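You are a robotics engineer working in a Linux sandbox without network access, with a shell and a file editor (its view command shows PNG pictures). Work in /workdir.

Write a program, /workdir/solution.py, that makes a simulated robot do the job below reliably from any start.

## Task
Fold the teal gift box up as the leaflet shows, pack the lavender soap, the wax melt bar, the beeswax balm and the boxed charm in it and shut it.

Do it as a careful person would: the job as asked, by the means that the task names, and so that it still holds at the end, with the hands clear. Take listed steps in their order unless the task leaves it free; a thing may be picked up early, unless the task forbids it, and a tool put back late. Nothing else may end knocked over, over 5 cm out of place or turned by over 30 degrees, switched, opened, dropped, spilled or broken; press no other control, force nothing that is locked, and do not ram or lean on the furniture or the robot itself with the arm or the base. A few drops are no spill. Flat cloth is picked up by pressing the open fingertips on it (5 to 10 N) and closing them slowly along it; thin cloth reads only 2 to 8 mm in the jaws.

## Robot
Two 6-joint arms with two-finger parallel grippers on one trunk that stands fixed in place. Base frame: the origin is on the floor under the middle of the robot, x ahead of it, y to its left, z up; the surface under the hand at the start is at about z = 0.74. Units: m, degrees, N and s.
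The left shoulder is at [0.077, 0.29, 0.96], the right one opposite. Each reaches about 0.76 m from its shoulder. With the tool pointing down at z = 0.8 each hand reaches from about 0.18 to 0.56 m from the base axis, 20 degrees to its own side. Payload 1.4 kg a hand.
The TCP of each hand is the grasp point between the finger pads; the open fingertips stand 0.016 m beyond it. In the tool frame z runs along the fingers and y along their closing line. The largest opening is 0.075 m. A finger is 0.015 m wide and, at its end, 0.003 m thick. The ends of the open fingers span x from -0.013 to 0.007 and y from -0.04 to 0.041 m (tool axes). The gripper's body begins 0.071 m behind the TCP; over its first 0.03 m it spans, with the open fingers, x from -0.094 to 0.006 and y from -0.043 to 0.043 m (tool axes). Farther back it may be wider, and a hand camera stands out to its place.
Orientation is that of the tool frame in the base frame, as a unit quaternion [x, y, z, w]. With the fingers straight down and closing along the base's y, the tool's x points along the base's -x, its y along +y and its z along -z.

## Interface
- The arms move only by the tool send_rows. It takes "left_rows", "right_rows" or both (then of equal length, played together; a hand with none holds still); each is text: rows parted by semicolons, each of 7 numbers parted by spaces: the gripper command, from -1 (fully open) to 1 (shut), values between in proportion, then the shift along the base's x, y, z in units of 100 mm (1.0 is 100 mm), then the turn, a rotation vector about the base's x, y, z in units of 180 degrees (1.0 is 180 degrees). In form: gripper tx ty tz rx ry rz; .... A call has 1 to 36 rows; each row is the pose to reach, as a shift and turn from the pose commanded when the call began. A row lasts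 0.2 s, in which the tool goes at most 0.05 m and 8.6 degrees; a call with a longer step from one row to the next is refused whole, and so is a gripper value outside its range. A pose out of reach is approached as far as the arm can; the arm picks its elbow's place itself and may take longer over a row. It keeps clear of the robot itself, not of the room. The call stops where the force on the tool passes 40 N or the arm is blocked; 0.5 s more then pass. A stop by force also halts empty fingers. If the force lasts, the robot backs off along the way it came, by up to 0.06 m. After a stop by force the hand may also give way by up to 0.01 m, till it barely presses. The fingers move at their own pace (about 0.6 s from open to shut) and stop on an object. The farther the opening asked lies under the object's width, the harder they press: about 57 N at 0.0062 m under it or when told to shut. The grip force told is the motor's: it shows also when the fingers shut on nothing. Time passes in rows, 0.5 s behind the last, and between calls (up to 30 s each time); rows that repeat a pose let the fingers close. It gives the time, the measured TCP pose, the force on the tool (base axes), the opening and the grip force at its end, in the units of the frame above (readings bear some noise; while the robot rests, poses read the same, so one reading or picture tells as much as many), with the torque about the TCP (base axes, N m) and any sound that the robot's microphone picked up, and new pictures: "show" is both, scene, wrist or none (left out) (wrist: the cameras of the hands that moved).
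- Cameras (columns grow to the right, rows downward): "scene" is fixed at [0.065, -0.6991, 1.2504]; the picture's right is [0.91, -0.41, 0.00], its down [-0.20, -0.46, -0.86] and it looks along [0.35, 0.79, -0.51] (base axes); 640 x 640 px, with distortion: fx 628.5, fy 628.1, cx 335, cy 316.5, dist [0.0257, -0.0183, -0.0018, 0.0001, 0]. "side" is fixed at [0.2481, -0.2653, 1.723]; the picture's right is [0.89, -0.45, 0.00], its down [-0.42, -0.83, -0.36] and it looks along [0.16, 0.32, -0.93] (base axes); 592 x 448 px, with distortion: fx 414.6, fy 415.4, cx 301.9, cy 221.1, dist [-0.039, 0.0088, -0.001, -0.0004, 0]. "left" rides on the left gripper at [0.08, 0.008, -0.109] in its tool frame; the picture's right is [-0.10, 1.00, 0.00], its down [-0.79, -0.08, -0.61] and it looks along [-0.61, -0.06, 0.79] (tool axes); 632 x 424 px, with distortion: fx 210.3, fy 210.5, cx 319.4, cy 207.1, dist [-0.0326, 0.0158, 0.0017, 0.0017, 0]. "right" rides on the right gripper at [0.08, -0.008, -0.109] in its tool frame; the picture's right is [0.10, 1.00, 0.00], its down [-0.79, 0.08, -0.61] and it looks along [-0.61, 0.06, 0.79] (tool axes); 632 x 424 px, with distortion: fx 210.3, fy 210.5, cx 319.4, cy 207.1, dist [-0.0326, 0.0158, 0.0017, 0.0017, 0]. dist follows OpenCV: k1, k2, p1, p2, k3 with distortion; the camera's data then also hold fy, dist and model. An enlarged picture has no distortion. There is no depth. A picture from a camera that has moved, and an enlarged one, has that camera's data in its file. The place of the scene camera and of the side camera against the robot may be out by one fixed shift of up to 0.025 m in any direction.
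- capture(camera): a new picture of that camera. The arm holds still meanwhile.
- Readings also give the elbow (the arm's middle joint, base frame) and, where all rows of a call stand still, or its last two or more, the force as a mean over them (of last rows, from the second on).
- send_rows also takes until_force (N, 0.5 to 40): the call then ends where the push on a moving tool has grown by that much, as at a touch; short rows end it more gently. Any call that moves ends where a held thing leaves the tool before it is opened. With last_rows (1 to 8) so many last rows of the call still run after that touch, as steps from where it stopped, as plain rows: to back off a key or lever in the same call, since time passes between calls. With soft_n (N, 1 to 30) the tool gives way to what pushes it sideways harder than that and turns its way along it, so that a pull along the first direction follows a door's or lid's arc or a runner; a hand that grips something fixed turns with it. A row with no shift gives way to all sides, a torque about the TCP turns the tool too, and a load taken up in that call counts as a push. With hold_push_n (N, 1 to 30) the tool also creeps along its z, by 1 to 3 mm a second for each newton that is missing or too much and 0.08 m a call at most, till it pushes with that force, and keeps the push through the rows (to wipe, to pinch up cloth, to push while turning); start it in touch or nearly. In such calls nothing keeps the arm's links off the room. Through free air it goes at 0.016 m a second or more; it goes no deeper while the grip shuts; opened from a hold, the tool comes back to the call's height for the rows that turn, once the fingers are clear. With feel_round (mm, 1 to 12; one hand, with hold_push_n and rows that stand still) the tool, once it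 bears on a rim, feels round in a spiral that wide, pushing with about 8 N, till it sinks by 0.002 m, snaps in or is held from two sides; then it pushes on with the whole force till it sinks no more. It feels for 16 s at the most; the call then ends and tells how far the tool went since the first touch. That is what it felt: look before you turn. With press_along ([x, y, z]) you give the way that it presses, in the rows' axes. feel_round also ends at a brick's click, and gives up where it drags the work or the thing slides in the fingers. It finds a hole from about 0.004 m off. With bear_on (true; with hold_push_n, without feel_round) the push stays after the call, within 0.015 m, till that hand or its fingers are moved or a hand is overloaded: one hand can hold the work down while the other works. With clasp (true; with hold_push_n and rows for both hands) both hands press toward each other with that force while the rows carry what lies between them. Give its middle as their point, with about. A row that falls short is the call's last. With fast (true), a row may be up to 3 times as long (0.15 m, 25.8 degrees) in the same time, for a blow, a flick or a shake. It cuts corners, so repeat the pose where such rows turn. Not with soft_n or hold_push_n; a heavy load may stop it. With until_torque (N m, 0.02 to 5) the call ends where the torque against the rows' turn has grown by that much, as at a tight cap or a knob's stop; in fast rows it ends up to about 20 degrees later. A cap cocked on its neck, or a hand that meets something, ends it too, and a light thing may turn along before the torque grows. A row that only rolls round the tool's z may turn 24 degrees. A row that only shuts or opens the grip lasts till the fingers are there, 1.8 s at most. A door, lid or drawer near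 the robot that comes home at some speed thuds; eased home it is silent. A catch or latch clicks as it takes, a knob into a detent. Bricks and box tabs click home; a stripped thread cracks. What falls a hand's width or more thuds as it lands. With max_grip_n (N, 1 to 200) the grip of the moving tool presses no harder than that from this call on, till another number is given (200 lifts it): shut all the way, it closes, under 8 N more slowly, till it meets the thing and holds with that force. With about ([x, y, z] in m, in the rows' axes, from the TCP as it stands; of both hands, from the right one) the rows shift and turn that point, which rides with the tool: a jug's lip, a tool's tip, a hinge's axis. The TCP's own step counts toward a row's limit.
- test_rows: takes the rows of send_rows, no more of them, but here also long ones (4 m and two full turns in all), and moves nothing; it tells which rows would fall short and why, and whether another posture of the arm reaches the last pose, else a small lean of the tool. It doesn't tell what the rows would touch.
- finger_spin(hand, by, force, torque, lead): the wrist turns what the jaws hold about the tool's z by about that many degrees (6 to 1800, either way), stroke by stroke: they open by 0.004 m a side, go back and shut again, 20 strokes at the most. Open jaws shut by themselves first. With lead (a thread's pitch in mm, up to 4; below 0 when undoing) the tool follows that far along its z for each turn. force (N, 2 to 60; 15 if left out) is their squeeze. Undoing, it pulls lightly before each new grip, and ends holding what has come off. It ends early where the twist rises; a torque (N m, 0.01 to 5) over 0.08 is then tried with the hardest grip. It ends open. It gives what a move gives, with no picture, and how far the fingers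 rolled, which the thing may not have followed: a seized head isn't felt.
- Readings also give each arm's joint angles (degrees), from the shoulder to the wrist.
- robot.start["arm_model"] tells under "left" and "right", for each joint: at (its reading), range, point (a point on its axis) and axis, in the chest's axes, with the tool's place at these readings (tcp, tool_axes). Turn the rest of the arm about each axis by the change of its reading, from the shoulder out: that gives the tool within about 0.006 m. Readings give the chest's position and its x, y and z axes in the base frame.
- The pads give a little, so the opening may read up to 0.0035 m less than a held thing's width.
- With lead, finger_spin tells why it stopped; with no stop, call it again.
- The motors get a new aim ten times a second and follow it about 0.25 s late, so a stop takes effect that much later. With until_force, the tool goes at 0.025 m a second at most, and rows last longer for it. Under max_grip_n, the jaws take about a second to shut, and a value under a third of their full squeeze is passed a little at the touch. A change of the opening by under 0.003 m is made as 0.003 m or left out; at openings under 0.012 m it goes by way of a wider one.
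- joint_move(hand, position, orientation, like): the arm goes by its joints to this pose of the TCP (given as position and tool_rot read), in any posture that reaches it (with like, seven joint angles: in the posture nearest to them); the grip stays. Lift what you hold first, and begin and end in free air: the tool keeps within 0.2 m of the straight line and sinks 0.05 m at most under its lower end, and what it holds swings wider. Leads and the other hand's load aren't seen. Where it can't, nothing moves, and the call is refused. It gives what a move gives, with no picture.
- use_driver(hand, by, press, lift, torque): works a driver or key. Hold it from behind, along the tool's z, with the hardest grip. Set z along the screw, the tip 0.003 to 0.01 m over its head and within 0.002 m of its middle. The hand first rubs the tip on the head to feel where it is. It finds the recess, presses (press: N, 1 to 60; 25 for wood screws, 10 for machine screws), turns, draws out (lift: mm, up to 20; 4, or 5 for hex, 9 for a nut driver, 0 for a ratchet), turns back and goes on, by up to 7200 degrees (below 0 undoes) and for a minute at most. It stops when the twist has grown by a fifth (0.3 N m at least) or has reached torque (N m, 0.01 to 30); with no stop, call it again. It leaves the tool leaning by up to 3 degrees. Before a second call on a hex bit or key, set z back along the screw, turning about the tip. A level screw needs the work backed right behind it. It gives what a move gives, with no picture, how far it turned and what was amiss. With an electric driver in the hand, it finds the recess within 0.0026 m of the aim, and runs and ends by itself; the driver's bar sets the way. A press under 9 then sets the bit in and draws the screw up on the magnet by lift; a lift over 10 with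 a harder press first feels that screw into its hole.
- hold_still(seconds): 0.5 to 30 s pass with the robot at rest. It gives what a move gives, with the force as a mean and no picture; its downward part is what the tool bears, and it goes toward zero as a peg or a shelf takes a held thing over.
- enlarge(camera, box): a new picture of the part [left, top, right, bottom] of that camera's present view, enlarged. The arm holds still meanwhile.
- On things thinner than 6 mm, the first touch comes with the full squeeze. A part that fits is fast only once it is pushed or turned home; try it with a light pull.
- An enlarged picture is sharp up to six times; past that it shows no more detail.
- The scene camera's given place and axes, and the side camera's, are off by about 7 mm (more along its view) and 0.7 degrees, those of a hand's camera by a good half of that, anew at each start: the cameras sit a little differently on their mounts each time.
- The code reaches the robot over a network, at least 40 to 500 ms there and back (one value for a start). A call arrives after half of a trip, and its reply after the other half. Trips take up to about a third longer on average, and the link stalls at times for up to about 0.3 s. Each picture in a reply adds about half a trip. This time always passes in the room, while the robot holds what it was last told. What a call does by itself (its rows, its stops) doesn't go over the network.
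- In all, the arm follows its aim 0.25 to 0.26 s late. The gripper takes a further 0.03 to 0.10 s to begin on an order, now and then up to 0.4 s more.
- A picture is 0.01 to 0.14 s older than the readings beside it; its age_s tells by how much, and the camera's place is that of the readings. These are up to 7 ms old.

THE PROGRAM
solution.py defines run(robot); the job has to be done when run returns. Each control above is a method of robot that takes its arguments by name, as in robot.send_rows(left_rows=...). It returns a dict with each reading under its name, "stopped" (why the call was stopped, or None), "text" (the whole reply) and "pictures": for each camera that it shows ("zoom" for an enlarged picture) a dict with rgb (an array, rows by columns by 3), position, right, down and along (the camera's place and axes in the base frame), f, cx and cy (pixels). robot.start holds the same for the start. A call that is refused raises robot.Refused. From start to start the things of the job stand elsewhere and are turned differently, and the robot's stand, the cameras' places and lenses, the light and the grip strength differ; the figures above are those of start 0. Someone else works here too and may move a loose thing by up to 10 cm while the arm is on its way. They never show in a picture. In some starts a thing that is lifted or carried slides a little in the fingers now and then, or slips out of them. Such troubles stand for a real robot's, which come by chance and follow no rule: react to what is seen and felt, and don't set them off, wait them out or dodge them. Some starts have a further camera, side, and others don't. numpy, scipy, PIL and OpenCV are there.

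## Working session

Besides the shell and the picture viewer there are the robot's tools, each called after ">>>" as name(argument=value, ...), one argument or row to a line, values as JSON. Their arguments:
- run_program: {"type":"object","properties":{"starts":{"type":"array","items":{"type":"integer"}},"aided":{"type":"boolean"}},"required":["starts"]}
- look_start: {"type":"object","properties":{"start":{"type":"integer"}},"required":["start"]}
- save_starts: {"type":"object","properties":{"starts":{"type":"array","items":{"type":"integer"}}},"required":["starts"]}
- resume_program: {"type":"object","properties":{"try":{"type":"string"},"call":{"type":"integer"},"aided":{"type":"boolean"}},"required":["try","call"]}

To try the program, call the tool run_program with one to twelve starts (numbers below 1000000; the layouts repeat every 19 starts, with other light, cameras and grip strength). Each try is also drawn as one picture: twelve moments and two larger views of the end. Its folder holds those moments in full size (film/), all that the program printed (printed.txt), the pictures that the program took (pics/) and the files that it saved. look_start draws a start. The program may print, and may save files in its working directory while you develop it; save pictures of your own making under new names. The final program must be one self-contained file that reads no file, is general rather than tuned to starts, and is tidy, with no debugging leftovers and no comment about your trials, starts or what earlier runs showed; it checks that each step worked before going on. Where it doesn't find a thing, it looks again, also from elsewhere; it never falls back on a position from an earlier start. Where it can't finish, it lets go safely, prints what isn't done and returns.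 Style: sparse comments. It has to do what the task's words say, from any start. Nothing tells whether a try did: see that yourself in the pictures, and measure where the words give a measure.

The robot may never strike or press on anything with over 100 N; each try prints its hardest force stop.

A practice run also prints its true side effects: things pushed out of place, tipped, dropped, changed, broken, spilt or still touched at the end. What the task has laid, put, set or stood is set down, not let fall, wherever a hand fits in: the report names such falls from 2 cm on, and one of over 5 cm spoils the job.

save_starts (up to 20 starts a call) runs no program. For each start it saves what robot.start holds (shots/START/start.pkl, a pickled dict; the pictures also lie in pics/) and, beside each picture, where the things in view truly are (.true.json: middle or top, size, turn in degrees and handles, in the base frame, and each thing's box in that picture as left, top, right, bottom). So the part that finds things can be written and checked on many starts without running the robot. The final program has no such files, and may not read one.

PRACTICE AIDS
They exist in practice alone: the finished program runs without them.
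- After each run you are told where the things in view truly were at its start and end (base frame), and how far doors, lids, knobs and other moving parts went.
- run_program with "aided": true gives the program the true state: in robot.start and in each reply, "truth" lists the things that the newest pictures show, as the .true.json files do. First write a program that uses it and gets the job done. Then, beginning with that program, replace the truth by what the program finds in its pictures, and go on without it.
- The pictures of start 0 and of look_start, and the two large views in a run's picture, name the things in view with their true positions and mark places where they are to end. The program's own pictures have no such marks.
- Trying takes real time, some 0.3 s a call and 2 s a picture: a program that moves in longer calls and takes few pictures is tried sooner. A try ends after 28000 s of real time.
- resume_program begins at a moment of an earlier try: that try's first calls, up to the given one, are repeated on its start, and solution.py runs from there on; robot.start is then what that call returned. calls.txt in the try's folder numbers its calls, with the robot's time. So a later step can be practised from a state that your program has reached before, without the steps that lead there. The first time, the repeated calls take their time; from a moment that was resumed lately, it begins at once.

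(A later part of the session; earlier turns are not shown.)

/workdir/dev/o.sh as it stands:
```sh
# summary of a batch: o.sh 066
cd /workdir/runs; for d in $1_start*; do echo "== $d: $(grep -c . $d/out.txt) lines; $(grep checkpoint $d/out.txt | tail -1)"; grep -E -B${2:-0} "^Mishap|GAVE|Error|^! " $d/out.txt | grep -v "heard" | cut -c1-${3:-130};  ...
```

>>> run_program(
  starts=[38,39,40,41,43,49,50,54,56,30],
  aided=true,
)

```text
start 38: the program ran to its end; ended at 1313 s after 563 calls; force stops 0; side effects: none; picture: runs/081_start38/film.png
truly, at the start (base frame, m): teal gift box middle [0.317, 0.004, 0.741], turned -65.0 degrees; lavender soap middle [0.261, 0.251, 0.749], turned -127.0 degrees; teal gift box inside top [0.319, 0.005, 0.743], turned -65.0 degrees; wax melt bar middle [0.441, 0.378, 0.748], turned -127.0 degrees; beeswax balm middle [0.372, -0.203, 0.749], turned 160.0 degrees; boxed charm middle [0.341, -0.312, 0.748], turned 166.0 degrees; teal gift box left back ear middle [0.358, 0.15, 0.741], turned to 0.0 degrees (shut 90.0, open 0.0); teal gift box left lid wing middle [0.45, 0.182, 0.741], turned to 0.0 degrees (shut 90.0, open 0.0); teal gift box left side middle [0.268, 0.108, 0.741], turned to 0.0 degrees (shut 90.0, open 0.0); teal gift box right front ear middle [0.274, -0.142, 0.741], turned to -0.0 degrees (shut 90.0, open 0.0); teal gift box back wall middle [0.407, 0.047, 0.741], turned to -0.0 degrees (shut 90.0, open 0.0); teal gift box right side middle [0.366, -0.099, 0.741], turned to 0.0 degrees (shut 90.0, open 0.0); teal gift box lid middle [0.492, 0.087, 0.741], turned to 0.0 degrees (shut 90.0, open 0.0); teal gift box front wall middle [0.228, -0.038, 0.741], turned to -0.0 degrees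 (shut 90.0, open 0.0); teal gift box wall top middle [0.204, -0.049, 0.741], turned to -0.0 degrees (shut 90.0, open 0.0); teal gift box inner wall middle [0.181, -0.06, 0.741], turned to -0.0 degrees (shut 90.0, open 0.0)
truly, at the end (base frame, m): teal gift box middle [0.386, 0.028, 0.741], turned -180.0 degrees; teal gift box inside top [0.386, 0.026, 0.743], turned -180.0 degrees; beeswax balm middle [0.427, 0.0, 0.752], turned 153.0 degrees; teal gift box wall top middle [0.386, 0.101, 0.787], turned to 87.9 degrees (shut 90.0, open 0.0); teal gift box right front ear middle [0.323, 0.101, 0.764], turned to 89.6 degrees (shut 90.0, open 0.0); teal gift box front wall middle [0.386, 0.105, 0.764], turned to 89.4 degrees (shut 90.0, open 0.0); teal gift box inner wall middle [0.386, 0.098, 0.765], turned to 91.2 degrees (shut 90.0, open 0.0); teal gift box lid flap middle [0.386, 0.093, 0.768], turned to 86.6 degrees (shut 90.0, open 0.0); teal gift box right back ear middle [0.321, -0.046, 0.764], turned to 89.4 degrees (shut 90.0, open 0.0); teal gift box back wall middle [0.387, -0.05, 0.764], turned to 87.2 degrees (shut 90.0, open 0.0); teal gift box lid middle [0.386, 0.021, 0.786], turned to 92.8 degrees (shut 90.0, open 0.0); teal gift box right side middle [0.295, 0.028, 0.764], turned to 90.1 degrees (shut 90.0, open 0.0); teal gift box right lid wing middle [0.302, 0.023, 0.77], turned to 100.2 degrees (shut 90.0, open 0.0); teal gift box left side middle [0.478, 0.028, 0.764], turned to 90.1 degrees (shut 90.0, open 0.0)
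truly, parts that move: teal gift box left back ear turns from 90 (shut) to 0 (open) degrees: 0 at the start, -74.9 to 172 on the way, 89.4 at the end; teal gift box left lid wing turns from 90 (shut) to 0 (open) degrees: 0 at the start, 0 to 172 on the way, 100.5 at the end; teal gift box left side turns from 90 (shut) to 0 (open) degrees: 0 at the start, 0 to 159.6 on the way, 90.1 at the end; teal gift box right front ear turns from 90 (shut) to 0 (open) degrees: -0 at the start, -76.7 to 139.9 on the way, 89.6 at the end; teal gift box back wall turns from 90 (shut) to 0 (open) degrees: -0 at the start, -2.1 to 90.6 on the way, 87.2 at the end; teal gift box right side turns from 90 (shut) to 0 (open) degrees: 0 at the start, 0 to 160.1 on the way, 90.1 at the end; teal gift box lid turns from 90 (shut) to 0 (open) degrees: 0 at the start, -2.2 to 92.8 on the way, 92.8 at the end; teal gift box front wall turns from 90 (shut) to 0 (open) degrees: -0 at the start, -0 to 90.6 on the way, 89.4 at the end

start 39: the program ran to its end; ended at 1175 s after 548 calls; force stops 0; side effects: none; picture: runs/081_start39/film.png
truly, at the start (base frame, m): teal gift box middle [0.321, 0.095, 0.741], turned -108.0 degrees; lavender soap middle [0.514, 0.29, 0.749], turned 64.0 degrees; teal gift box inside top [0.323, 0.095, 0.743], turned -108.0 degrees; wax melt bar middle [0.379, 0.326, 0.748], turned -154.0 degrees; beeswax balm middle [0.261, -0.265, 0.749], turned -57.0 degrees; boxed charm middle [0.303, -0.178, 0.748], turned -28.0 degrees; teal gift box right side middle [0.286, -0.013, 0.741], turned to 0.0 degrees (shut 90.0, open 0.0); teal gift box right front ear middle [0.189, 0.019, 0.741], turned to -0.0 degrees (shut 90.0, open 0.0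); teal gift box right back ear middle [0.379, -0.044, 0.741], turned to 0.0 degrees (shut 90.0, open 0.0); teal gift box front wall middle [0.227, 0.126, 0.741], turned to -0.0 degrees (shut 90.0, open 0.0); teal gift box left side middle [0.357, 0.204, 0.741], turned to 0.0 degrees (shut 90.0, open 0.0); teal gift box left front ear middle [0.261, 0.235, 0.741], turned to -0.0 degrees (shut 90.0, open 0.0); teal gift box back wall middle [0.416, 0.064, 0.741], turned to -0.0 degrees (shut 90.0, open 0.0); teal gift box wall top middle [0.203, 0.135, 0.741], turned to -0.0 degrees (shut 90.0, open 0.0); teal gift box inner wall middle [0.179, 0.143, 0.741], turned to 0.0 degrees (shut 90.0, open 0.0); teal gift box right lid wing middle [0.475, -0.065, 0.741], turned to 0.0 degrees (shut 90.0, open 0.0)
truly, at the end (base frame, m): teal gift box middle [0.384, 0.023, 0.741], turned -179.0 degrees; teal gift box inside top [0.384, 0.021, 0.743], turned -179.0 degrees; teal gift box wall top middle [0.383, 0.096, 0.787], turned to 81.3 degrees (shut 90.0, open 0.0); teal gift box front wall middle [0.383, 0.1, 0.764], turned to 89.4 degrees (shut 90.0, open 0.0); teal gift box inner wall middle [0.383, 0.092, 0.765], turned to 97.7 degrees (shut 90.0, open 0.0); teal gift box lid flap middle [0.383, 0.088, 0.768], turned to 86.8 degrees (shut 90.0, open 0.0); teal gift box right back ear middle [0.319, -0.052, 0.763], turned to 89.5 degrees (shut 90.0, open 0.0); teal gift box back wall middle [0.385, -0.055, 0.764], turned to 87.2 degrees (shut 90.0, open 0.0); teal gift box lid middle [0.384, 0.016, 0.787], turned to 92.7 degrees (shut 90.0, open 0.0); teal gift box right side middle [0.293, 0.021, 0.764], turned to 91.6 degrees (shut 90.0, open 0.0); teal gift box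 right lid wing middle [0.3, 0.017, 0.77], turned to 100.5 degrees (shut 90.0, open 0.0); teal gift box left side middle [0.475, 0.024, 0.764], turned to 90.1 degrees (shut 90.0, open 0.0)
truly, parts that move: teal gift box right side turns from 90 (shut) to 0 (open) degrees: 0 at the start, 0 to 159.4 on the way, 91.6 at the end; teal gift box right front ear turns from 90 (shut) to 0 (open) degrees: -0 at the start, -74.5 to 142 on the way, 89.6 at the end; teal gift box right back ear turns from 90 (shut) to 0 (open) degrees: 0 at the start, -74.5 to 169.5 on the way, 89.5 at the end; teal gift box front wall turns from 90 (shut) to 0 (open) degrees: -0 at the start, -0 to 90.6 on the way, 89.4 at the end; teal gift box left side turns from 90 (shut) to 0 (open) degrees: 0 at the start, 0 to 160.2 on the way, 90.1 at the end; teal gift box left front ear turns from 90 (shut) to 0 (open) degrees: -0 at the start, -76.8 to 140.1 on the way, 89.6 at the end; teal gift box back wall turns from 90 (shut) to 0 (open) degrees: -0 at the start, -1.1 to 90.8 on the way, 87.2 at the end; teal gift box wall top turns from 90 (shut) to 0 (open) degrees: -0 at the start, -0 to 97.6 on the way, 81.3 at the end

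start 40: the program ran to its end; ended at 1338 s after 595 calls; force stops 0; side effects: none; picture: runs/081_start40/film.png
truly, at the start (base frame, m): teal gift box middle [0.392, -0.037, 0.741], turned 110.0 degrees; lavender soap middle [0.286, 0.209, 0.749], turned 164.0 degrees; teal gift box inside top [0.39, -0.038, 0.743], turned 110.0 degrees; wax melt bar middle [0.603, 0.116, 0.748], turned -96.0 degrees; beeswax balm middle [0.43, -0.444, 0.749], turned -173.0 degrees; boxed charm middle [0.622, -0.157, 0.748], turned 121.0 degrees; teal gift box left back ear middle [0.338, -0.178, 0.741], turned to 0.0 degrees (shut 90.0, open 0.0); teal gift box right side middle [0.353, 0.07, 0.741], turned to 0.0 degrees (shut 90.0, open 0.0); teal gift box right back ear middle [0.261, 0.036, 0.741], turned to 0.0 degrees (shut 90.0, open 0.0); teal gift box left side middle [0.431, -0.144, 0.741], turned to 0.0 degrees (shut 90.0, open 0.0); teal gift box left lid wing middle [0.243, -0.202, 0.741], turned to 0.0 degrees (shut 90.0, open 0.0); teal gift box right front ear middle [0.449, 0.105, 0.741], turned to -0.0 degrees (shut 90.0, open 0.0); teal gift box back wall middle [0.299, -0.071, 0.741], turned to -0.0 degrees (shut 90.0, open 0.0); teal gift box lid middle [0.21, -0.103, 0.741], turned to -0.0 degrees (shut 90.0, open 0.0); teal gift box front wall middle [0.485, -0.003, 0.741], turned to -0.0 degrees (shut 90.0, open 0.0); teal gift box right lid wing middle [0.172, -0.006, 0.741], turned to 0.0 degrees (shut 90.0, open 0.0)
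truly, at the end (base frame, m): teal gift box middle [0.385, 0.032, 0.741], turned 179.0 degrees; teal gift box inside top [0.385, 0.03, 0.743], turned 179.0 degrees; boxed charm middle [0.343, 0.061, 0.751], turned 179.0 degrees; teal gift box wall top middle [0.386, 0.105, 0.787], turned to 82.4 degrees (shut 90.0, open 0.0); teal gift box right front ear middle [0.323, 0.106, 0.764], turned to 89.6 degrees (shut 90.0, open 0.0); teal gift box front wall middle [0.386, 0.109, 0.764], turned to 89.4 degrees (shut 90.0, open 0.0); teal gift box inner wall middle [0.386, 0.102, 0.765], turned to 96.6 degrees (shut 90.0, open 0.0); teal gift box lid flap middle [0.386, 0.097, 0.769], turned to 86.9 degrees (shut 90.0, open 0.0); teal gift box left front ear middle [0.449, 0.104, 0.764], turned to 89.6 degrees (shut 90.0, open 0.0); teal gift box right back ear middle [0.318, -0.041, 0.764], turned to 89.4 degrees (shut 90.0, open 0.0); teal gift box back wall middle [0.384, -0.046, 0.764], turned to 87.2 degrees (shut 90.0, open 0.0); teal gift box lid middle [0.385, 0.025, 0.787], turned to 92.5 degrees (shut 90.0, open 0.0); teal gift box right lid wing middle [0.301, 0.029, 0.77], turned to 101.6 degrees (shut 90.0, open 0.0); teal gift box right side middle [0.294, 0.033, 0.764], turned to 90.2 degrees (shut 90.0, open 0.0); teal gift box left back ear middle [0.45, -0.042, 0.764], turned to 89.4 degrees (shut 90.0, open 0.0); teal gift box left side middle [0.476, 0.031, 0.764], turned to 90.2 degrees (shut 90.0, open 0.0)
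truly, parts that move: teal gift box left back ear turns from 90 (shut) to 0 (open) degrees: 0 at the start, -73.2 to 158.8 on the way, 89.4 at the end; teal gift box right side turns from 90 (shut) to 0 (open) degrees: 0 at the start, 0 to 158.7 on the way, 90.2 at the end; teal gift box right back ear turns from 90 (shut) to 0 (open) degrees: 0 at the start, -72 to 161.6 on the way, 89.4 at the end; teal gift box left side turns from 90 (shut) to 0 (open) degrees: 0 at the start, 0 to 159.1 on the way, 90.2 at the end; teal gift box left lid wing turns from 90 (shut) to 0 (open) degrees: 0 at the start, 0 to 169.5 on the way, 99 at the end; teal gift box right front ear turns from 90 (shut) to 0 (open) degrees: -0 at the start, -72.1 to 135.8 on the way, 89.6 at the end; teal gift box back wall turns from 90 (shut) to 0 (open) degrees: -0 at the start, -1.2 to 90.6 on the way, 87.2 at the end; teal gift box lid turns from 90 (shut) to 0 (open) degrees: -0 at the start, -3.4 to 92.6 on the way, 92.5 at the end

start 41: the program ran to its end; ended at 1309 s after 630 calls; force stops 0; side effects: none; picture: runs/081_start41/film.png
truly, at the start (base frame, m): teal gift box middle [0.512, 0.178, 0.741], turned 81.0 degrees; lavender soap middle [0.413, 0.386, 0.749], turned 7.0 degrees; teal gift box inside top [0.51, 0.178, 0.743], turned 81.0 degrees; wax melt bar middle [0.531, 0.382, 0.748], turned -126.0 degrees; beeswax balm middle [0.708, 0.029, 0.749], turned 81.0 degrees; boxed charm middle [0.396, -0.087, 0.748], turned -54.0 degrees; teal gift box right lid wing middle [0.334, 0.31, 0.741], turned to 0.0 degrees (shut 90.0, open 0.0); teal gift box right back ear middle [0.432, 0.306, 0.741], turned to 0.0 degrees (shut 90.0, open 0.0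); teal gift box lid flap middle [0.233, 0.22, 0.741], turned to -0.0 degrees (shut 90.0, open 0.0)
truly, at the end (base frame, m): teal gift box middle [0.386, 0.023, 0.741], turned 179.0 degrees; teal gift box inside top [0.386, 0.022, 0.743], turned 179.0 degrees; boxed charm middle [0.346, 0.054, 0.751], turned -1.0 degrees; teal gift box wall top middle [0.387, 0.097, 0.787], turned to 80.1 degrees (shut 90.0, open 0.0); teal gift box front wall middle [0.387, 0.1, 0.764], turned to 89.5 degrees (shut 90.0, open 0.0); teal gift box inner wall middle [0.387, 0.093, 0.766], turned to 98.9 degrees (shut 90.0, open 0.0); teal gift box lid flap middle [0.387, 0.089, 0.769], turned to 86.9 degrees (shut 90.0, open 0.0); teal gift box back wall middle [0.385, -0.054, 0.764], turned to 87.2 degrees (shut 90.0, open 0.0); teal gift box lid middle [0.386, 0.016, 0.787], turned to 92.6 degrees (shut 90.0, open 0.0); teal gift box right side middle [0.295, 0.024, 0.764], turned to 91.7 degrees (shut 90.0, open 0.0); teal gift box right lid wing middle [0.302, 0.02, 0.77], turned to 99.4 degrees (shut 90.0, open 0.0); teal gift box left side middle [0.477, 0.022, 0.764], turned to 90.1 degrees (shut 90.0, open 0.0)
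truly, parts that move: teal gift box right lid wing turns from 90 (shut) to 0 (open) degrees: 0 at the start, 0 to 172 on the way, 99.4 at the end; teal gift box right back ear turns from 90 (shut) to 0 (open) degrees: 0 at the start, -74.8 to 166.8 on the way, 89.5 at the end; teal gift box lid flap turns from 90 (shut) to 0 (open) degrees: -0 at the start, -0 to 107.7 on the way, 86.9 at the end; teal gift box left lid wing turns from 90 (shut) to 0 (open) degrees: 0 at the start, 0 to 172 on the way, 100.3 at the end; teal gift box lid turns from 90 (shut) to 0 (open) degrees: -0 at the start, -1.3 to 92.6 on the way, 92.6 at the end; teal gift box left back ear turns from 90 (shut) to 0 (open) degrees: 0 at the start, -75.1 to 149 on the way, 89.4 at the end; teal gift box back wall turns from 90 (shut) to 0 (open) degrees: -0 at the start, -1.3 to 90.6 on the way, 87.2 at the end; teal gift box left side turns from 90 (shut) to 0 (open) degrees: 0 at the start, 0 to 159.6 on the way, 90.1 at the end

start 43: the program ran to its end; ended at 1668 s after 761 calls; force stops 0; side effects: none; picture: runs/081_start43/film.png
truly, at the start (base frame, m): teal gift box middle [0.455, 0.135, 0.741], turned 160.0 degrees; lavender soap middle [0.278, 0.155, 0.749], turned 156.0 degrees; teal gift box inside top [0.454, 0.134, 0.743], turned 160.0 degrees; wax melt bar middle [0.326, 0.434, 0.748], turned -28.0 degrees; beeswax balm middle [0.262, -0.348, 0.749], turned -55.0 degrees; boxed charm middle [0.308, -0.193, 0.748], turned 180.0 degrees; teal gift box right side middle [0.347, 0.174, 0.741], turned to 0.0 degrees (shut 90.0, open 0.0); teal gift box right front ear middle [0.382, 0.27, 0.741], turned to -0.0 degrees (shut 90.0, open 0.0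); teal gift box right back ear middle [0.314, 0.081, 0.741], turned to 0.0 degrees (shut 90.0, open 0.0); teal gift box front wall middle [0.489, 0.229, 0.741], turned to -0.0 degrees (shut 90.0, open 0.0); teal gift box wall top middle [0.497, 0.253, 0.741], turned to -0.0 degrees (shut 90.0, open 0.0); teal gift box right lid wing middle [0.29, -0.014, 0.741], turned to 0.0 degrees (shut 90.0, open 0.0); teal gift box inner wall middle [0.506, 0.277, 0.741], turned to 0.0 degrees (shut 90.0, open 0.0); teal gift box lid flap middle [0.358, -0.131, 0.741], turned to 0.0 degrees (shut 90.0, open 0.0); teal gift box back wall middle [0.421, 0.042, 0.741], turned to -0.0 degrees (shut 90.0, open 0.0); teal gift box lid middle [0.389, -0.046, 0.741], turned to 0.0 degrees (shut 90.0, open 0.0)
truly, at the end (base frame, m): teal gift box middle [0.386, 0.021, 0.741], turned -178.0 degrees; teal gift box inside top [0.386, 0.019, 0.743], turned -178.0 degrees; teal gift box wall top middle [0.384, 0.094, 0.787], turned to 81.2 degrees (shut 90.0, open 0.0); teal gift box right front ear middle [0.321, 0.092, 0.764], turned to 89.6 degrees (shut 90.0, open 0.0); teal gift box front wall middle [0.384, 0.097, 0.764], turned to 89.4 degrees (shut 90.0, open 0.0); teal gift box lid flap middle [0.384, 0.086, 0.772], turned to 88.0 degrees (shut 90.0, open 0.0); teal gift box inner wall middle [0.384, 0.09, 0.765], turned to 97.8 degrees (shut 90.0, open 0.0); teal gift box right back ear middle [0.323, -0.055, 0.764], turned to 89.4 degrees (shut 90.0, open 0.0); teal gift box back wall middle [0.389, -0.057, 0.764], turned to 87.2 degrees (shut 90.0, open 0.0); teal gift box lid middle [0.386, 0.014, 0.788], turned to 91.3 degrees (shut 90.0, open 0.0); teal gift box right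 lid wing middle [0.303, 0.014, 0.772], turned to 101.4 degrees (shut 90.0, open 0.0); teal gift box right side middle [0.295, 0.018, 0.764], turned to 90.1 degrees (shut 90.0, open 0.0); teal gift box left back ear middle [0.455, -0.05, 0.764], turned to 90.0 degrees (shut 90.0, open 0.0); teal gift box left lid wing middle [0.47, 0.02, 0.772], turned to 101.4 degrees (shut 90.0, open 0.0); teal gift box left side middle [0.478, 0.024, 0.764], turned to 90.1 degrees (shut 90.0, open 0.0)
truly, parts that move: teal gift box right side turns from 90 (shut) to 0 (open) degrees: 0 at the start, 0 to 159.3 on the way, 90.1 at the end; teal gift box right front ear turns from 90 (shut) to 0 (open) degrees: -0 at the start, -71.9 to 142.3 on the way, 89.6 at the end; teal gift box right back ear turns from 90 (shut) to 0 (open) degrees: 0 at the start, -74.3 to 155.8 on the way, 89.4 at the end; teal gift box front wall turns from 90 (shut) to 0 (open) degrees: -0 at the start, -0 to 90.6 on the way, 89.4 at the end; teal gift box wall top turns from 90 (shut) to 0 (open) degrees: -0 at the start, -0 to 97.4 on the way, 81.2 at the end; teal gift box right lid wing turns from 90 (shut) to 0 (open) degrees: 0 at the start, 0 to 172 on the way, 101.4 at the end; teal gift box inner wall turns from 90 (shut) to 0 (open) degrees: 0 at the start, -0.1 to 106.8 on the way, 97.8 at the end; teal gift box lid flap turns from 90 (shut) to 0 (open) degrees: 0 at the start, 0 to 121 on the way, 88 at the end

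start 49: the program ran to its end; ended at 1577 s after 738 calls; force stops 1, the hardest at 40 N; side effects: none; picture: runs/081_start49/film.png
truly, at the start (base frame, m): teal gift box middle [0.321, -0.014, 0.741], turned -98.0 degrees; lavender soap middle [0.537, 0.291, 0.749], turned 97.0 degrees; teal gift box inside top [0.323, -0.014, 0.743], turned -98.0 degrees; wax melt bar middle [0.45, 0.259, 0.748], turned 10.0 degrees; beeswax balm middle [0.235, -0.243, 0.749], turned 24.0 degrees; boxed charm middle [0.4, -0.397, 0.748], turned -47.0 degrees; teal gift box right front ear middle [0.204, -0.113, 0.741], turned to -0.0 degrees (shut 90.0, open 0.0); teal gift box right side middle [0.305, -0.127, 0.741], turned to 0.0 degrees (shut 90.0, open 0.0); teal gift box front wall middle [0.223, 0.0, 0.741], turned to -0.0 degrees (shut 90.0, open 0.0); teal gift box wall top middle [0.197, 0.004, 0.741], turned to -0.0 degrees (shut 90.0, open 0.0); teal gift box inner wall middle [0.172, 0.007, 0.741], turned to -0.0 degrees (shut 90.0, open 0.0); teal gift box right back ear middle [0.403, -0.141, 0.741], turned to 0.0 degrees (shut 90.0, open 0.0); teal gift box back wall middle [0.419, -0.028, 0.741], turned to -0.0 degrees (shut 90.0, open 0.0); teal gift box left front ear middle [0.236, 0.113, 0.741], turned to -0.0 degrees (shut 90.0, open 0.0); teal gift box left side middle [0.337, 0.099, 0.741], turned to 0.0 degrees (shut 90.0, open 0.0); teal gift box right lid wing middle [0.5, -0.145, 0.741], turned to 0.0 degrees (shut 90.0, open 0.0)
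truly, at the end (base frame, m): teal gift box middle [0.389, 0.019, 0.741], turned 180.0 degrees; teal gift box inside top [0.389, 0.017, 0.743], turned 180.0 degrees; teal gift box wall top middle [0.39, 0.093, 0.787], turned to 82.6 degrees (shut 90.0, open 0.0); teal gift box right front ear middle [0.327, 0.093, 0.764], turned to 89.6 degrees (shut 90.0, open 0.0); teal gift box front wall middle [0.39, 0.096, 0.764], turned to 89.4 degrees (shut 90.0, open 0.0); teal gift box inner wall middle [0.39, 0.089, 0.765], turned to 96.9 degrees (shut 90.0, open 0.0); teal gift box lid flap middle [0.39, 0.085, 0.769], turned to 86.5 degrees (shut 90.0, open 0.0); teal gift box right back ear middle [0.323, -0.054, 0.764], turned to 89.4 degrees (shut 90.0, open 0.0); teal gift box back wall middle [0.389, -0.059, 0.764], turned to 87.2 degrees (shut 90.0, open 0.0); teal gift box lid middle [0.389, 0.012, 0.787], turned to 92.6 degrees (shut 90.0, open 0.0); teal gift box right side middle [0.298, 0.02, 0.764], turned to 90.2 degrees (shut 90.0, open 0.0); teal gift box right lid wing middle [0.306, 0.016, 0.77], turned to 101.1 degrees (shut 90.0, open 0.0); teal gift box left lid wing middle [0.473, 0.014, 0.77], turned to 101.1 degrees (shut 90.0, open 0.0); teal gift box left side middle [0.481, 0.019, 0.764], turned to 90.2 degrees (shut 90.0, open 0.0)
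truly, parts that move: teal gift box right front ear turns from 90 (shut) to 0 (open) degrees: -0 at the start, -75.5 to 136 on the way, 89.6 at the end; teal gift box right side turns from 90 (shut) to 0 (open) degrees: 0 at the start, 0 to 159.7 on the way, 90.2 at the end; teal gift box front wall turns from 90 (shut) to 0 (open) degrees: -0 at the start, -0 to 90.8 on the way, 89.4 at the end; teal gift box wall top turns from 90 (shut) to 0 (open) degrees: -0 at the start, -0 to 97.7 on the way, 82.6 at the end; teal gift box inner wall turns from 90 (shut) to 0 (open) degrees: -0 at the start, -0 to 109.5 on the way, 96.9 at the end; teal gift box right back ear turns from 90 (shut) to 0 (open) degrees: 0 at the start, -75.4 to 149 on the way, 89.4 at the end; teal gift box back wall turns from 90 (shut) to 0 (open) degrees: -0 at the start, -1 to 90.6 on the way, 87.2 at the end; teal gift box left front ear turns from 90 (shut) to 0 (open) degrees: -0 at the start, -75.3 to 140.5 on the way, 89.6 at the end

start 50: the program ran to its end; ended at 1241 s after 627 calls; force stops 0; side effects: none; picture: runs/081_start50/film.png
truly, at the start (base frame, m): teal gift box middle [0.451, 0.06, 0.741], turned 68.0 degrees; lavender soap middle [0.318, 0.307, 0.749], turned 5.0 degrees; teal gift box inside top [0.449, 0.061, 0.743], turned 68.0 degrees; wax melt bar middle [0.65, 0.221, 0.748], turned 50.0 degrees; beeswax balm middle [0.53, -0.179, 0.749], turned 113.0 degrees; boxed charm middle [0.385, -0.249, 0.748], turned -9.0 degrees; teal gift box left back ear middle [0.317, -0.009, 0.741], turned to 0.0 degrees (shut 90.0, open 0.0); teal gift box left side middle [0.408, -0.046, 0.741], turned to 0.0 degrees (shut 90.0, open 0.0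); teal gift box left lid wing middle [0.23, 0.037, 0.741], turned to 0.0 degrees (shut 90.0, open 0.0); teal gift box lid middle [0.271, 0.132, 0.741], turned to -0.0 degrees (shut 90.0, open 0.0); teal gift box left front ear middle [0.503, -0.083, 0.741], turned to -0.0 degrees (shut 90.0, open 0.0); teal gift box back wall middle [0.359, 0.097, 0.741], turned to -0.0 degrees (shut 90.0, open 0.0); teal gift box right lid wing middle [0.307, 0.23, 0.741], turned to 0.0 degrees (shut 90.0, open 0.0); teal gift box lid flap middle [0.188, 0.166, 0.741], turned to -0.0 degrees (shut 90.0, open 0.0); teal gift box right back ear middle [0.402, 0.203, 0.741], turned to 0.0 degrees (shut 90.0, open 0.0); teal gift box front wall middle [0.543, 0.023, 0.741], turned to -0.0 degrees (shut 90.0, open 0.0)
truly, at the end (base frame, m): teal gift box middle [0.385, 0.017, 0.741], turned -180.0 degrees; teal gift box inside top [0.386, 0.016, 0.743], turned -180.0 degrees; beeswax balm middle [0.425, -0.008, 0.752], turned 113.0 degrees; boxed charm middle [0.343, 0.045, 0.751], turned 0.0 degrees; teal gift box wall top middle [0.385, 0.091, 0.787], turned to 81.4 degrees (shut 90.0, open 0.0); teal gift box front wall middle [0.385, 0.094, 0.764], turned to 89.4 degrees (shut 90.0, open 0.0); teal gift box inner wall middle [0.385, 0.087, 0.765], turned to 97.6 degrees (shut 90.0, open 0.0); teal gift box lid flap middle [0.385, 0.082, 0.768], turned to 86.8 degrees (shut 90.0, open 0.0); teal gift box left front ear middle [0.448, 0.091, 0.764], turned to 89.6 degrees (shut 90.0, open 0.0); teal gift box right back ear middle [0.32, -0.057, 0.764], turned to 89.4 degrees (shut 90.0, open 0.0); teal gift box back wall middle [0.386, -0.06, 0.764], turned to 87.2 degrees (shut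 90.0, open 0.0); teal gift box left back ear middle [0.452, -0.056, 0.764], turned to 89.4 degrees (shut 90.0, open 0.0); teal gift box lid middle [0.386, 0.01, 0.786], turned to 92.7 degrees (shut 90.0, open 0.0); teal gift box right side middle [0.294, 0.016, 0.764], turned to 90.1 degrees (shut 90.0, open 0.0); teal gift box right lid wing middle [0.302, 0.012, 0.77], turned to 100.5 degrees (shut 90.0, open 0.0); teal gift box left side middle [0.477, 0.018, 0.764], turned to 89.5 degrees (shut 90.0, open 0.0)
truly, parts that move: teal gift box left back ear turns from 90 (shut) to 0 (open) degrees: 0 at the start, -75.2 to 145.3 on the way, 89.4 at the end; teal gift box left side turns from 90 (shut) to 0 (open) degrees: 0 at the start, 0 to 159.7 on the way, 89.5 at the end; teal gift box left lid wing turns from 90 (shut) to 0 (open) degrees: 0 at the start, 0 to 172 on the way, 99.1 at the end; teal gift box lid turns from 90 (shut) to 0 (open) degrees: -0 at the start, -0.5 to 92.7 on the way, 92.7 at the end; teal gift box left front ear turns from 90 (shut) to 0 (open) degrees: -0 at the start, -75.3 to 135.7 on the way, 89.6 at the end; teal gift box back wall turns from 90 (shut) to 0 (open) degrees: -0 at the start, -0.8 to 90.6 on the way, 87.2 at the end; teal gift box right lid wing turns from 90 (shut) to 0 (open) degrees: 0 at the start, 0 to 172 on the way, 100.5 at the end; teal gift box lid flap turns from 90 (shut) to 0 (open) degrees: -0 at the start, -0 to 109 on the way, 86.8 at the end

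start 54: the program ran to its end; ended at 1379 s after 610 calls; force stops 0; side effects: none; picture: runs/081_start54/film.png
truly, at the start (base frame, m): teal gift box middle [0.451, 0.058, 0.741], turned -82.0 degrees; lavender soap middle [0.328, 0.288, 0.749], turned -68.0 degrees; teal gift box inside top [0.452, 0.058, 0.743], turned -82.0 degrees; wax melt bar middle [0.422, 0.271, 0.748], turned 2.0 degrees; beeswax balm middle [0.467, -0.134, 0.749], turned 49.0 degrees; boxed charm middle [0.282, -0.126, 0.748], turned -81.0 degrees; teal gift box right front ear middle [0.366, -0.069, 0.741], turned to -0.0 degrees (shut 90.0, open 0.0); teal gift box inner wall middle [0.301, 0.037, 0.741], turned to 0.0 degrees (shut 90.0, open 0.0); teal gift box wall top middle [0.327, 0.04, 0.741], turned to -0.0 degrees (shut 90.0, open 0.0); teal gift box front wall middle [0.352, 0.044, 0.741], turned to -0.0 degrees (shut 90.0, open 0.0); teal gift box left front ear middle [0.334, 0.156, 0.741], turned to -0.0 degrees (shut 90.0, open 0.0); teal gift box right side middle [0.467, -0.055, 0.741], turned to 0.0 degrees (shut 90.0, open 0.0); teal gift box left side middle [0.435, 0.171, 0.741], turned to 0.0 degrees (shut 90.0, open 0.0); teal gift box left back ear middle [0.532, 0.184, 0.741], turned to 0.0 degrees (shut 90.0, open 0.0); teal gift box right back ear middle [0.564, -0.041, 0.741], turned to 0.0 degrees (shut 90.0, open 0.0); teal gift box back wall middle [0.549, 0.072, 0.741], turned to -0.0 degrees (shut 90.0, open 0.0)
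truly, at the end (base frame, m): teal gift box middle [0.381, 0.017, 0.741], turned -180.0 degrees; beeswax balm middle [0.422, -0.009, 0.752], turned 69.0 degrees; teal gift box wall top middle [0.38, 0.09, 0.787], turned to 78.6 degrees (shut 90.0, open 0.0); teal gift box right front ear middle [0.317, 0.09, 0.764], turned to 89.6 degrees (shut 90.0, open 0.0); teal gift box front wall middle [0.38, 0.093, 0.764], turned to 89.5 degrees (shut 90.0, open 0.0); teal gift box inner wall middle [0.38, 0.086, 0.766], turned to 100.3 degrees (shut 90.0, open 0.0); teal gift box lid flap middle [0.38, 0.082, 0.768], turned to 86.7 degrees (shut 90.0, open 0.0); teal gift box right back ear middle [0.315, -0.057, 0.764], turned to 90.2 degrees (shut 90.0, open 0.0); teal gift box back wall middle [0.381, -0.061, 0.764], turned to 87.3 degrees (shut 90.0, open 0.0); teal gift box lid middle [0.381, 0.01, 0.786], turned to 92.9 degrees (shut 90.0, open 0.0); teal gift box right side middle [0.289, 0.016, 0.764], turned to 90.0 degrees (shut 90.0, open 0.0); teal gift box right lid wing middle [0.297, 0.012, 0.769], turned to 99.4 degrees (shut 90.0, open 0.0); teal gift box left lid wing middle [0.465, 0.013, 0.769], turned to 100.4 degrees (shut 90.0, open 0.0); teal gift box left side middle [0.472, 0.017, 0.764], turned to 90.0 degrees (shut 90.0, open 0.0)
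truly, parts that move: teal gift box right front ear turns from 90 (shut) to 0 (open) degrees: -0 at the start, -73.4 to 138.1 on the way, 89.6 at the end; teal gift box inner wall turns from 90 (shut) to 0 (open) degrees: 0 at the start, 0 to 110.2 on the way, 100.3 at the end; teal gift box wall top turns from 90 (shut) to 0 (open) degrees: -0 at the start, -0.1 to 96.7 on the way, 78.6 at the end; teal gift box front wall turns from 90 (shut) to 0 (open) degrees: -0 at the start, -0 to 90.6 on the way, 89.5 at the end; teal gift box left front ear turns from 90 (shut) to 0 (open) degrees: -0 at the start, -75.1 to 143 on the way, 89.6 at the end; teal gift box right side turns from 90 (shut) to 0 (open) degrees: 0 at the start, 0 to 159.1 on the way, 90 at the end; teal gift box left side turns from 90 (shut) to 0 (open) degrees: 0 at the start, 0 to 159.6 on the way, 90 at the end; teal gift box left back ear turns from 90 (shut) to 0 (open) degrees: 0 at the start, -75 to 172 on the way, 90.3 at the end

start 56: the program ran to its end; ended at 1107 s after 564 calls; force stops 0; side effects: none; picture: runs/081_start56/film.png
truly, at the start (base frame, m): teal gift box middle [0.355, -0.111, 0.741], turned -101.0 degrees; lavender soap middle [0.336, 0.12, 0.749], turned 60.0 degrees; teal gift box inside top [0.357, -0.112, 0.743], turned -101.0 degrees; wax melt bar middle [0.526, 0.078, 0.748], turned -99.0 degrees; beeswax balm middle [0.238, -0.351, 0.749], turned -151.0 degrees; boxed charm middle [0.493, -0.354, 0.748], turned 60.0 degrees; teal gift box left front ear middle [0.277, 0.02, 0.741], turned to -0.0 degrees (shut 90.0, open 0.0); teal gift box right side middle [0.333, -0.223, 0.741], turned to 0.0 degrees (shut 90.0, open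 0.0); teal gift box right back ear middle [0.43, -0.242, 0.741], turned to 0.0 degrees (shut 90.0, open 0.0); teal gift box left side middle [0.377, 0.001, 0.741], turned to 0.0 degrees (shut 90.0, open 0.0); teal gift box front wall middle [0.257, -0.092, 0.741], turned to -0.0 degrees (shut 90.0, open 0.0); teal gift box wall top middle [0.232, -0.087, 0.741], turned to -0.0 degrees (shut 90.0, open 0.0); teal gift box right front ear middle [0.233, -0.203, 0.741], turned to -0.0 degrees (shut 90.0, open 0.0); teal gift box inner wall middle [0.207, -0.082, 0.741], turned to 0.0 degrees (shut 90.0, open 0.0); teal gift box right lid wing middle [0.527, -0.251, 0.741], turned to 0.0 degrees (shut 90.0, open 0.0); teal gift box back wall middle [0.452, -0.131, 0.741], turned to -0.0 degrees (shut 90.0, open 0.0)
truly, at the end (base frame, m): teal gift box middle [0.38, 0.028, 0.741], turned 180.0 degrees; teal gift box wall top middle [0.38, 0.101, 0.787], turned to 80.5 degrees (shut 90.0, open 0.0); teal gift box right front ear middle [0.317, 0.101, 0.764], turned to 89.6 degrees (shut 90.0, open 0.0); teal gift box front wall middle [0.38, 0.104, 0.764], turned to 89.4 degrees (shut 90.0, open 0.0); teal gift box inner wall middle [0.38, 0.097, 0.765], turned to 98.4 degrees (shut 90.0, open 0.0); teal gift box lid flap middle [0.38, 0.093, 0.768], turned to 86.8 degrees (shut 90.0, open 0.0); teal gift box back wall middle [0.38, -0.05, 0.764], turned to 87.2 degrees (shut 90.0, open 0.0); teal gift box right back ear middle [0.314, -0.046, 0.764], turned to 89.4 degrees (shut 90.0, open 0.0); teal gift box lid middle [0.38, 0.021, 0.787], turned to 92.7 degrees (shut 90.0, open 0.0); teal gift box right lid wing middle [0.296, 0.023, 0.77], turned to 99.8 degrees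 (shut 90.0, open 0.0); teal gift box right side middle [0.288, 0.028, 0.764], turned to 90.1 degrees (shut 90.0, open 0.0); teal gift box left back ear middle [0.446, -0.046, 0.764], turned to 89.4 degrees (shut 90.0, open 0.0); teal gift box left lid wing middle [0.464, 0.023, 0.77], turned to 100.5 degrees (shut 90.0, open 0.0); teal gift box left side middle [0.471, 0.028, 0.764], turned to 90.1 degrees (shut 90.0, open 0.0)
truly, parts that move: teal gift box left front ear turns from 90 (shut) to 0 (open) degrees: -0 at the start, -72.8 to 141.3 on the way, 89.6 at the end; teal gift box right side turns from 90 (shut) to 0 (open) degrees: 0 at the start, 0 to 159.4 on the way, 90.1 at the end; teal gift box right back ear turns from 90 (shut) to 0 (open) degrees: 0 at the start, -74.4 to 167.4 on the way, 89.4 at the end; teal gift box left side turns from 90 (shut) to 0 (open) degrees: 0 at the start, 0 to 158.9 on the way, 90.1 at the end; teal gift box front wall turns from 90 (shut) to 0 (open) degrees: -0 at the start, -0 to 90.6 on the way, 89.4 at the end; teal gift box wall top turns from 90 (shut) to 0 (open) degrees: -0 at the start, -0 to 97.4 on the way, 80.5 at the end; teal gift box right front ear turns from 90 (shut) to 0 (open) degrees: -0 at the start, -74.4 to 140.5 on the way, 89.6 at the end; teal gift box inner wall turns from 90 (shut) to 0 (open) degrees: 0 at the start, 0 to 101.3 on the way, 98.4 at the end

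start 30: the program ran to its end; ended at 2674 s after 1252 calls; force stops 0; side effects: none; picture: runs/081_start30/film.png
truly, at the start (base frame, m): teal gift box middle [0.321, -0.014, 0.741], turned -98.0 degrees; lavender soap middle [0.537, 0.291, 0.749], turned 97.0 degrees; teal gift box inside top [0.323, -0.014, 0.743], turned -98.0 degrees; wax melt bar middle [0.45, 0.259, 0.748], turned 10.0 degrees; beeswax balm middle [0.235, -0.243, 0.749], turned 24.0 degrees; boxed charm middle [0.4, -0.397, 0.748], turned -47.0 degrees; teal gift box right side middle [0.305, -0.127, 0.741], turned to 0.0 degrees (shut 90.0, open 0.0); teal gift box right back ear middle [0.403, -0.141, 0.741], turned to 0.0 degrees (shut 90.0, open 0.0); teal gift box right front ear middle [0.204, -0.113, 0.741], turned to -0.0 degrees (shut 90.0, open 0.0); teal gift box left front ear middle [0.236, 0.113, 0.741], turned to -0.0 degrees (shut 90.0, open 0.0); teal gift box back wall middle [0.419, -0.028, 0.741], turned to -0.0 degrees (shut 90.0, open 0.0); teal gift box left side middle [0.337, 0.099, 0.741], turned to 0.0 degrees (shut 90.0, open 0.0); teal gift box front wall middle [0.223, 0.0, 0.741], turned to -0.0 degrees (shut 90.0, open 0.0); teal gift box wall top middle [0.197, 0.004, 0.741], turned to -0.0 degrees (shut 90.0, open 0.0); teal gift box inner wall middle [0.172, 0.007, 0.741], turned to -0.0 degrees (shut 90.0, open 0.0); teal gift box right lid wing middle [0.5, -0.145, 0.741], turned to 0.0 degrees (shut 90.0, open 0.0)
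truly, at the end (base frame, m): teal gift box middle [0.392, 0.073, 0.741], turned 180.0 degrees; lavender soap middle [0.347, 0.032, 0.752], turned -178.0 degrees; teal gift box inside top [0.392, 0.072, 0.743], turned 180.0 degrees; wax melt bar middle [0.418, 0.095, 0.751], turned -1.0 degrees; beeswax balm middle [0.428, 0.031, 0.752], turned 14.0 degrees; boxed charm middle [0.346, 0.092, 0.751], turned -1.0 degrees; teal gift box wall top middle [0.392, 0.147, 0.787], turned to 82.6 degrees (shut 90.0, open 0.0); teal gift box lid flap middle [0.391, -0.091, 0.925], turned to -5.5 degrees (shut 90.0, open 0.0); teal gift box right front ear middle [0.329, 0.147, 0.765], turned to 89.9 degrees (shut 90.0, open 0.0); teal gift box front wall middle [0.392, 0.15, 0.764], turned to 89.4 degrees (shut 90.0, open 0.0); teal gift box inner wall middle [0.392, 0.143, 0.765], turned to 96.4 degrees (shut 90.0, open 0.0); teal gift box lid middle [0.391, -0.059, 0.842], turned to 22.3 degrees (shut 90.0, open 0.0); teal gift box right lid wing middle [0.302, -0.044, 0.85], turned to 82.1 degrees (shut 90.0, open 0.0); teal gift box right side middle [0.3, 0.074, 0.764], turned to 88.7 degrees (shut 90.0, open 0.0); teal gift box left lid wing middle [0.475, -0.044, 0.85], turned to 100.5 degrees (shut 90.0, open 0.0); teal gift box left side middle [0.483, 0.073, 0.764], turned to 89.9 degrees (shut 90.0, open 0.0)
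truly, parts that move: teal gift box right side turns from 90 (shut) to 0 (open) degrees: 0 at the start, 0 to 159.4 on the way, 88.7 at the end; teal gift box right back ear turns from 90 (shut) to 0 (open) degrees: 0 at the start, -74.4 to 154 on the way, 88.1 at the end; teal gift box right front ear turns from 90 (shut) to 0 (open) degrees: -0 at the start, -74.4 to 139.7 on the way, 89.9 at the end; teal gift box left front ear turns from 90 (shut) to 0 (open) degrees: -0 at the start, -75.1 to 136.1 on the way, 89.6 at the end; teal gift box back wall turns from 90 (shut) to 0 (open) degrees: -0 at the start, -0.7 to 90.8 on the way, 71.1 at the end; teal gift box left side turns from 90 (shut) to 0 (open) degrees: 0 at the start, 0 to 159.6 on the way, 89.9 at the end; teal gift box front wall turns from 90 (shut) to 0 (open) degrees: -0 at the start, -0 to 90.6 on the way, 89.4 at the end; teal gift box wall top turns from 90 (shut) to 0 (open) degrees: -0 at the start, -0 to 97.6 on the way, 82.6 at the end
```

```bash
cd /workdir/dev; sh o.sh 081 | cut -c1-150 | grep -v "^--"
```

```text
== 081_start30: 481 lines; checkpoint pack call 885 t 1911.5
! 86  ["right hand out of reach, approached as far as the arm can: row 16 (row 16: the arm would meet the robot's body; short by 0
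Mishap: a hand fell short
! 501  ["right hand out of reach, approached as far as the arm can: row 1 (row 1: the arm can't take that pose from this posture; 
Mishap: a hand fell short
Mishap: the back wall has not stayed folded
Mishap: the back wall has not stayed folded
Mishap: the back wall has not stayed folded
! 805  ["right hand out of reach, approached as far as the arm can: row 8 (row 8: the arm would meet the robot's body; short by 0.
Mishap: a hand fell short
! 832  ["right hand out of reach, approached as far as the arm can: row 8 (row 8: the arm would meet the robot's body; short by 0.
Mishap: a hand fell short
Mishap: the flap is not between the hands
Mishap: the flap is not between the hands
Mishap: the flap is not between the hands
Mishap: the flap is not between the hands
Mishap: the right hand finds no way
Mishap: the flap is not between the hands
Mishap: the flap is not between the hands
Mishap: the flap is not between the hands
GAVE UP shut_lid
1252 end [0.392, 0.073, 0.741] 180.0 0 fwl=89 wtp=82 iwl=96 ld=22 lfp=-5 lse=89 llwg=100 rse=88 rfer=89 rlwg=82
== 081_start38: 193 lines; checkpoint shut_lid call 561 t 1278.8
563 end [0.386, 0.028, 0.741] -180.0 0 fwl=89 wtp=87 iwl=91 bwl=87 ld=92 lfp=86 lse=90 rse=90 rfer=89 rber=89 rlwg=100
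== 081_start39: 188 lines; checkpoint shut_lid call 546 t 1141.3
548 end [0.384, 0.023, 0.741] -179.0 0 fwl=89 wtp=81 iwl=97 bwl=87 ld=92 lfp=86 lse=90 rse=91 rber=89 rlwg=100
== 081_start40: 210 lines; checkpoint shut_lid call 593 t 1304.1
595 end [0.385, 0.032, 0.741] 179.0 0 fwl=89 wtp=82 iwl=96 bwl=87 ld=92 lfp=86 lse=90 lfer=89 lber=89 rse=90 rfer=89 rber=89 rlwg=101
== 081_start41: 215 lines; checkpoint shut_lid call 628 t 1275.9
630 end [0.386, 0.023, 0.741] 179.0 0 fwl=89 wtp=80 iwl=98 bwl=87 ld=92 lfp=86 lse=90 rse=91 rlwg=99
== 081_start43: 297 lines; checkpoint shut_lid call 759 t 1637.2
Mishap: the blank does not slide into place
! 242 stopped in row 3 (right hand): the arm was blocked (hand on something outside); the comman 
Mishap: stopped in row 3 (right hand): the arm was blocked (hand on something outside); the commanded pose is now the measured one
761 end [0.386, 0.021, 0.741] -178.0 0 fwl=89 wtp=81 iwl=97 bwl=87 ld=91 lfp=88 lse=90 lber=90 llwg=101 rse=90 rfer=89 rber=89 rlwg=101
== 081_start49: 259 lines; checkpoint shut_lid call 736 t 1546.5
! 86  ["right hand out of reach, approached as far as the arm can: row 16 (row 16: the arm would meet the robot's body; short by 0
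Mishap: a hand fell short
! 520 stopped in row 2 (right hand): the force on the tool passed its limit at 40 N (the reading 
Mishap: stopped in row 2 (right hand): the force on the tool passed its limit at 40 N (the readings are from after the stop); the 
738 end [0.389, 0.019, 0.741] 180.0 0 fwl=89 wtp=82 iwl=96 bwl=87 ld=92 lfp=86 lse=90 llwg=101 rse=90 rfer=89 rber=89 rlwg=101
== 081_start50: 225 lines; checkpoint shut_lid call 625 t 1207.1
! 404 stopped in row 4 (left hand): the held thing left the tool; the commanded pose is now the  
Mishap: stopped in row 4 (left hand): the held thing left the tool; the commanded pose is now the measured one
627 end [0.385, 0.017, 0.741] -180.0 0 fwl=89 wtp=81 iwl=97 bwl=87 ld=92 lfp=86 lse=89 lfer=89 lber=89 rse=90 rber=89 rlwg=100
== 081_start54: 217 lines; checkpoint shut_lid call 608 t 1345.1
! 388 stopped in row 3 (left hand): the held thing left the tool; the commanded pose is now the  
Mishap: stopped in row 3 (left hand): the held thing left the tool; the commanded pose is now the measured one
! 390 stopped in row 1 (left hand): the held thing left the tool; the commanded pose is now the  
610 end [0.381, 0.017, 0.741] -180.0 0 fwl=89 wtp=78 iwl=100 bwl=87 ld=92 lfp=86 lse=90 llwg=100 rse=90 rfer=89 rber=90 rlwg=99
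== 081_start56: 192 lines; checkpoint shut_lid call 562 t 1073.9
564 end [0.38, 0.028, 0.741] 180.0 0 fwl=89 wtp=80 iwl=98 bwl=87 ld=92 lfp=86 lse=90 lber=89 llwg=100 rse=90 rfer=89 rber=89 rlwg=99
```

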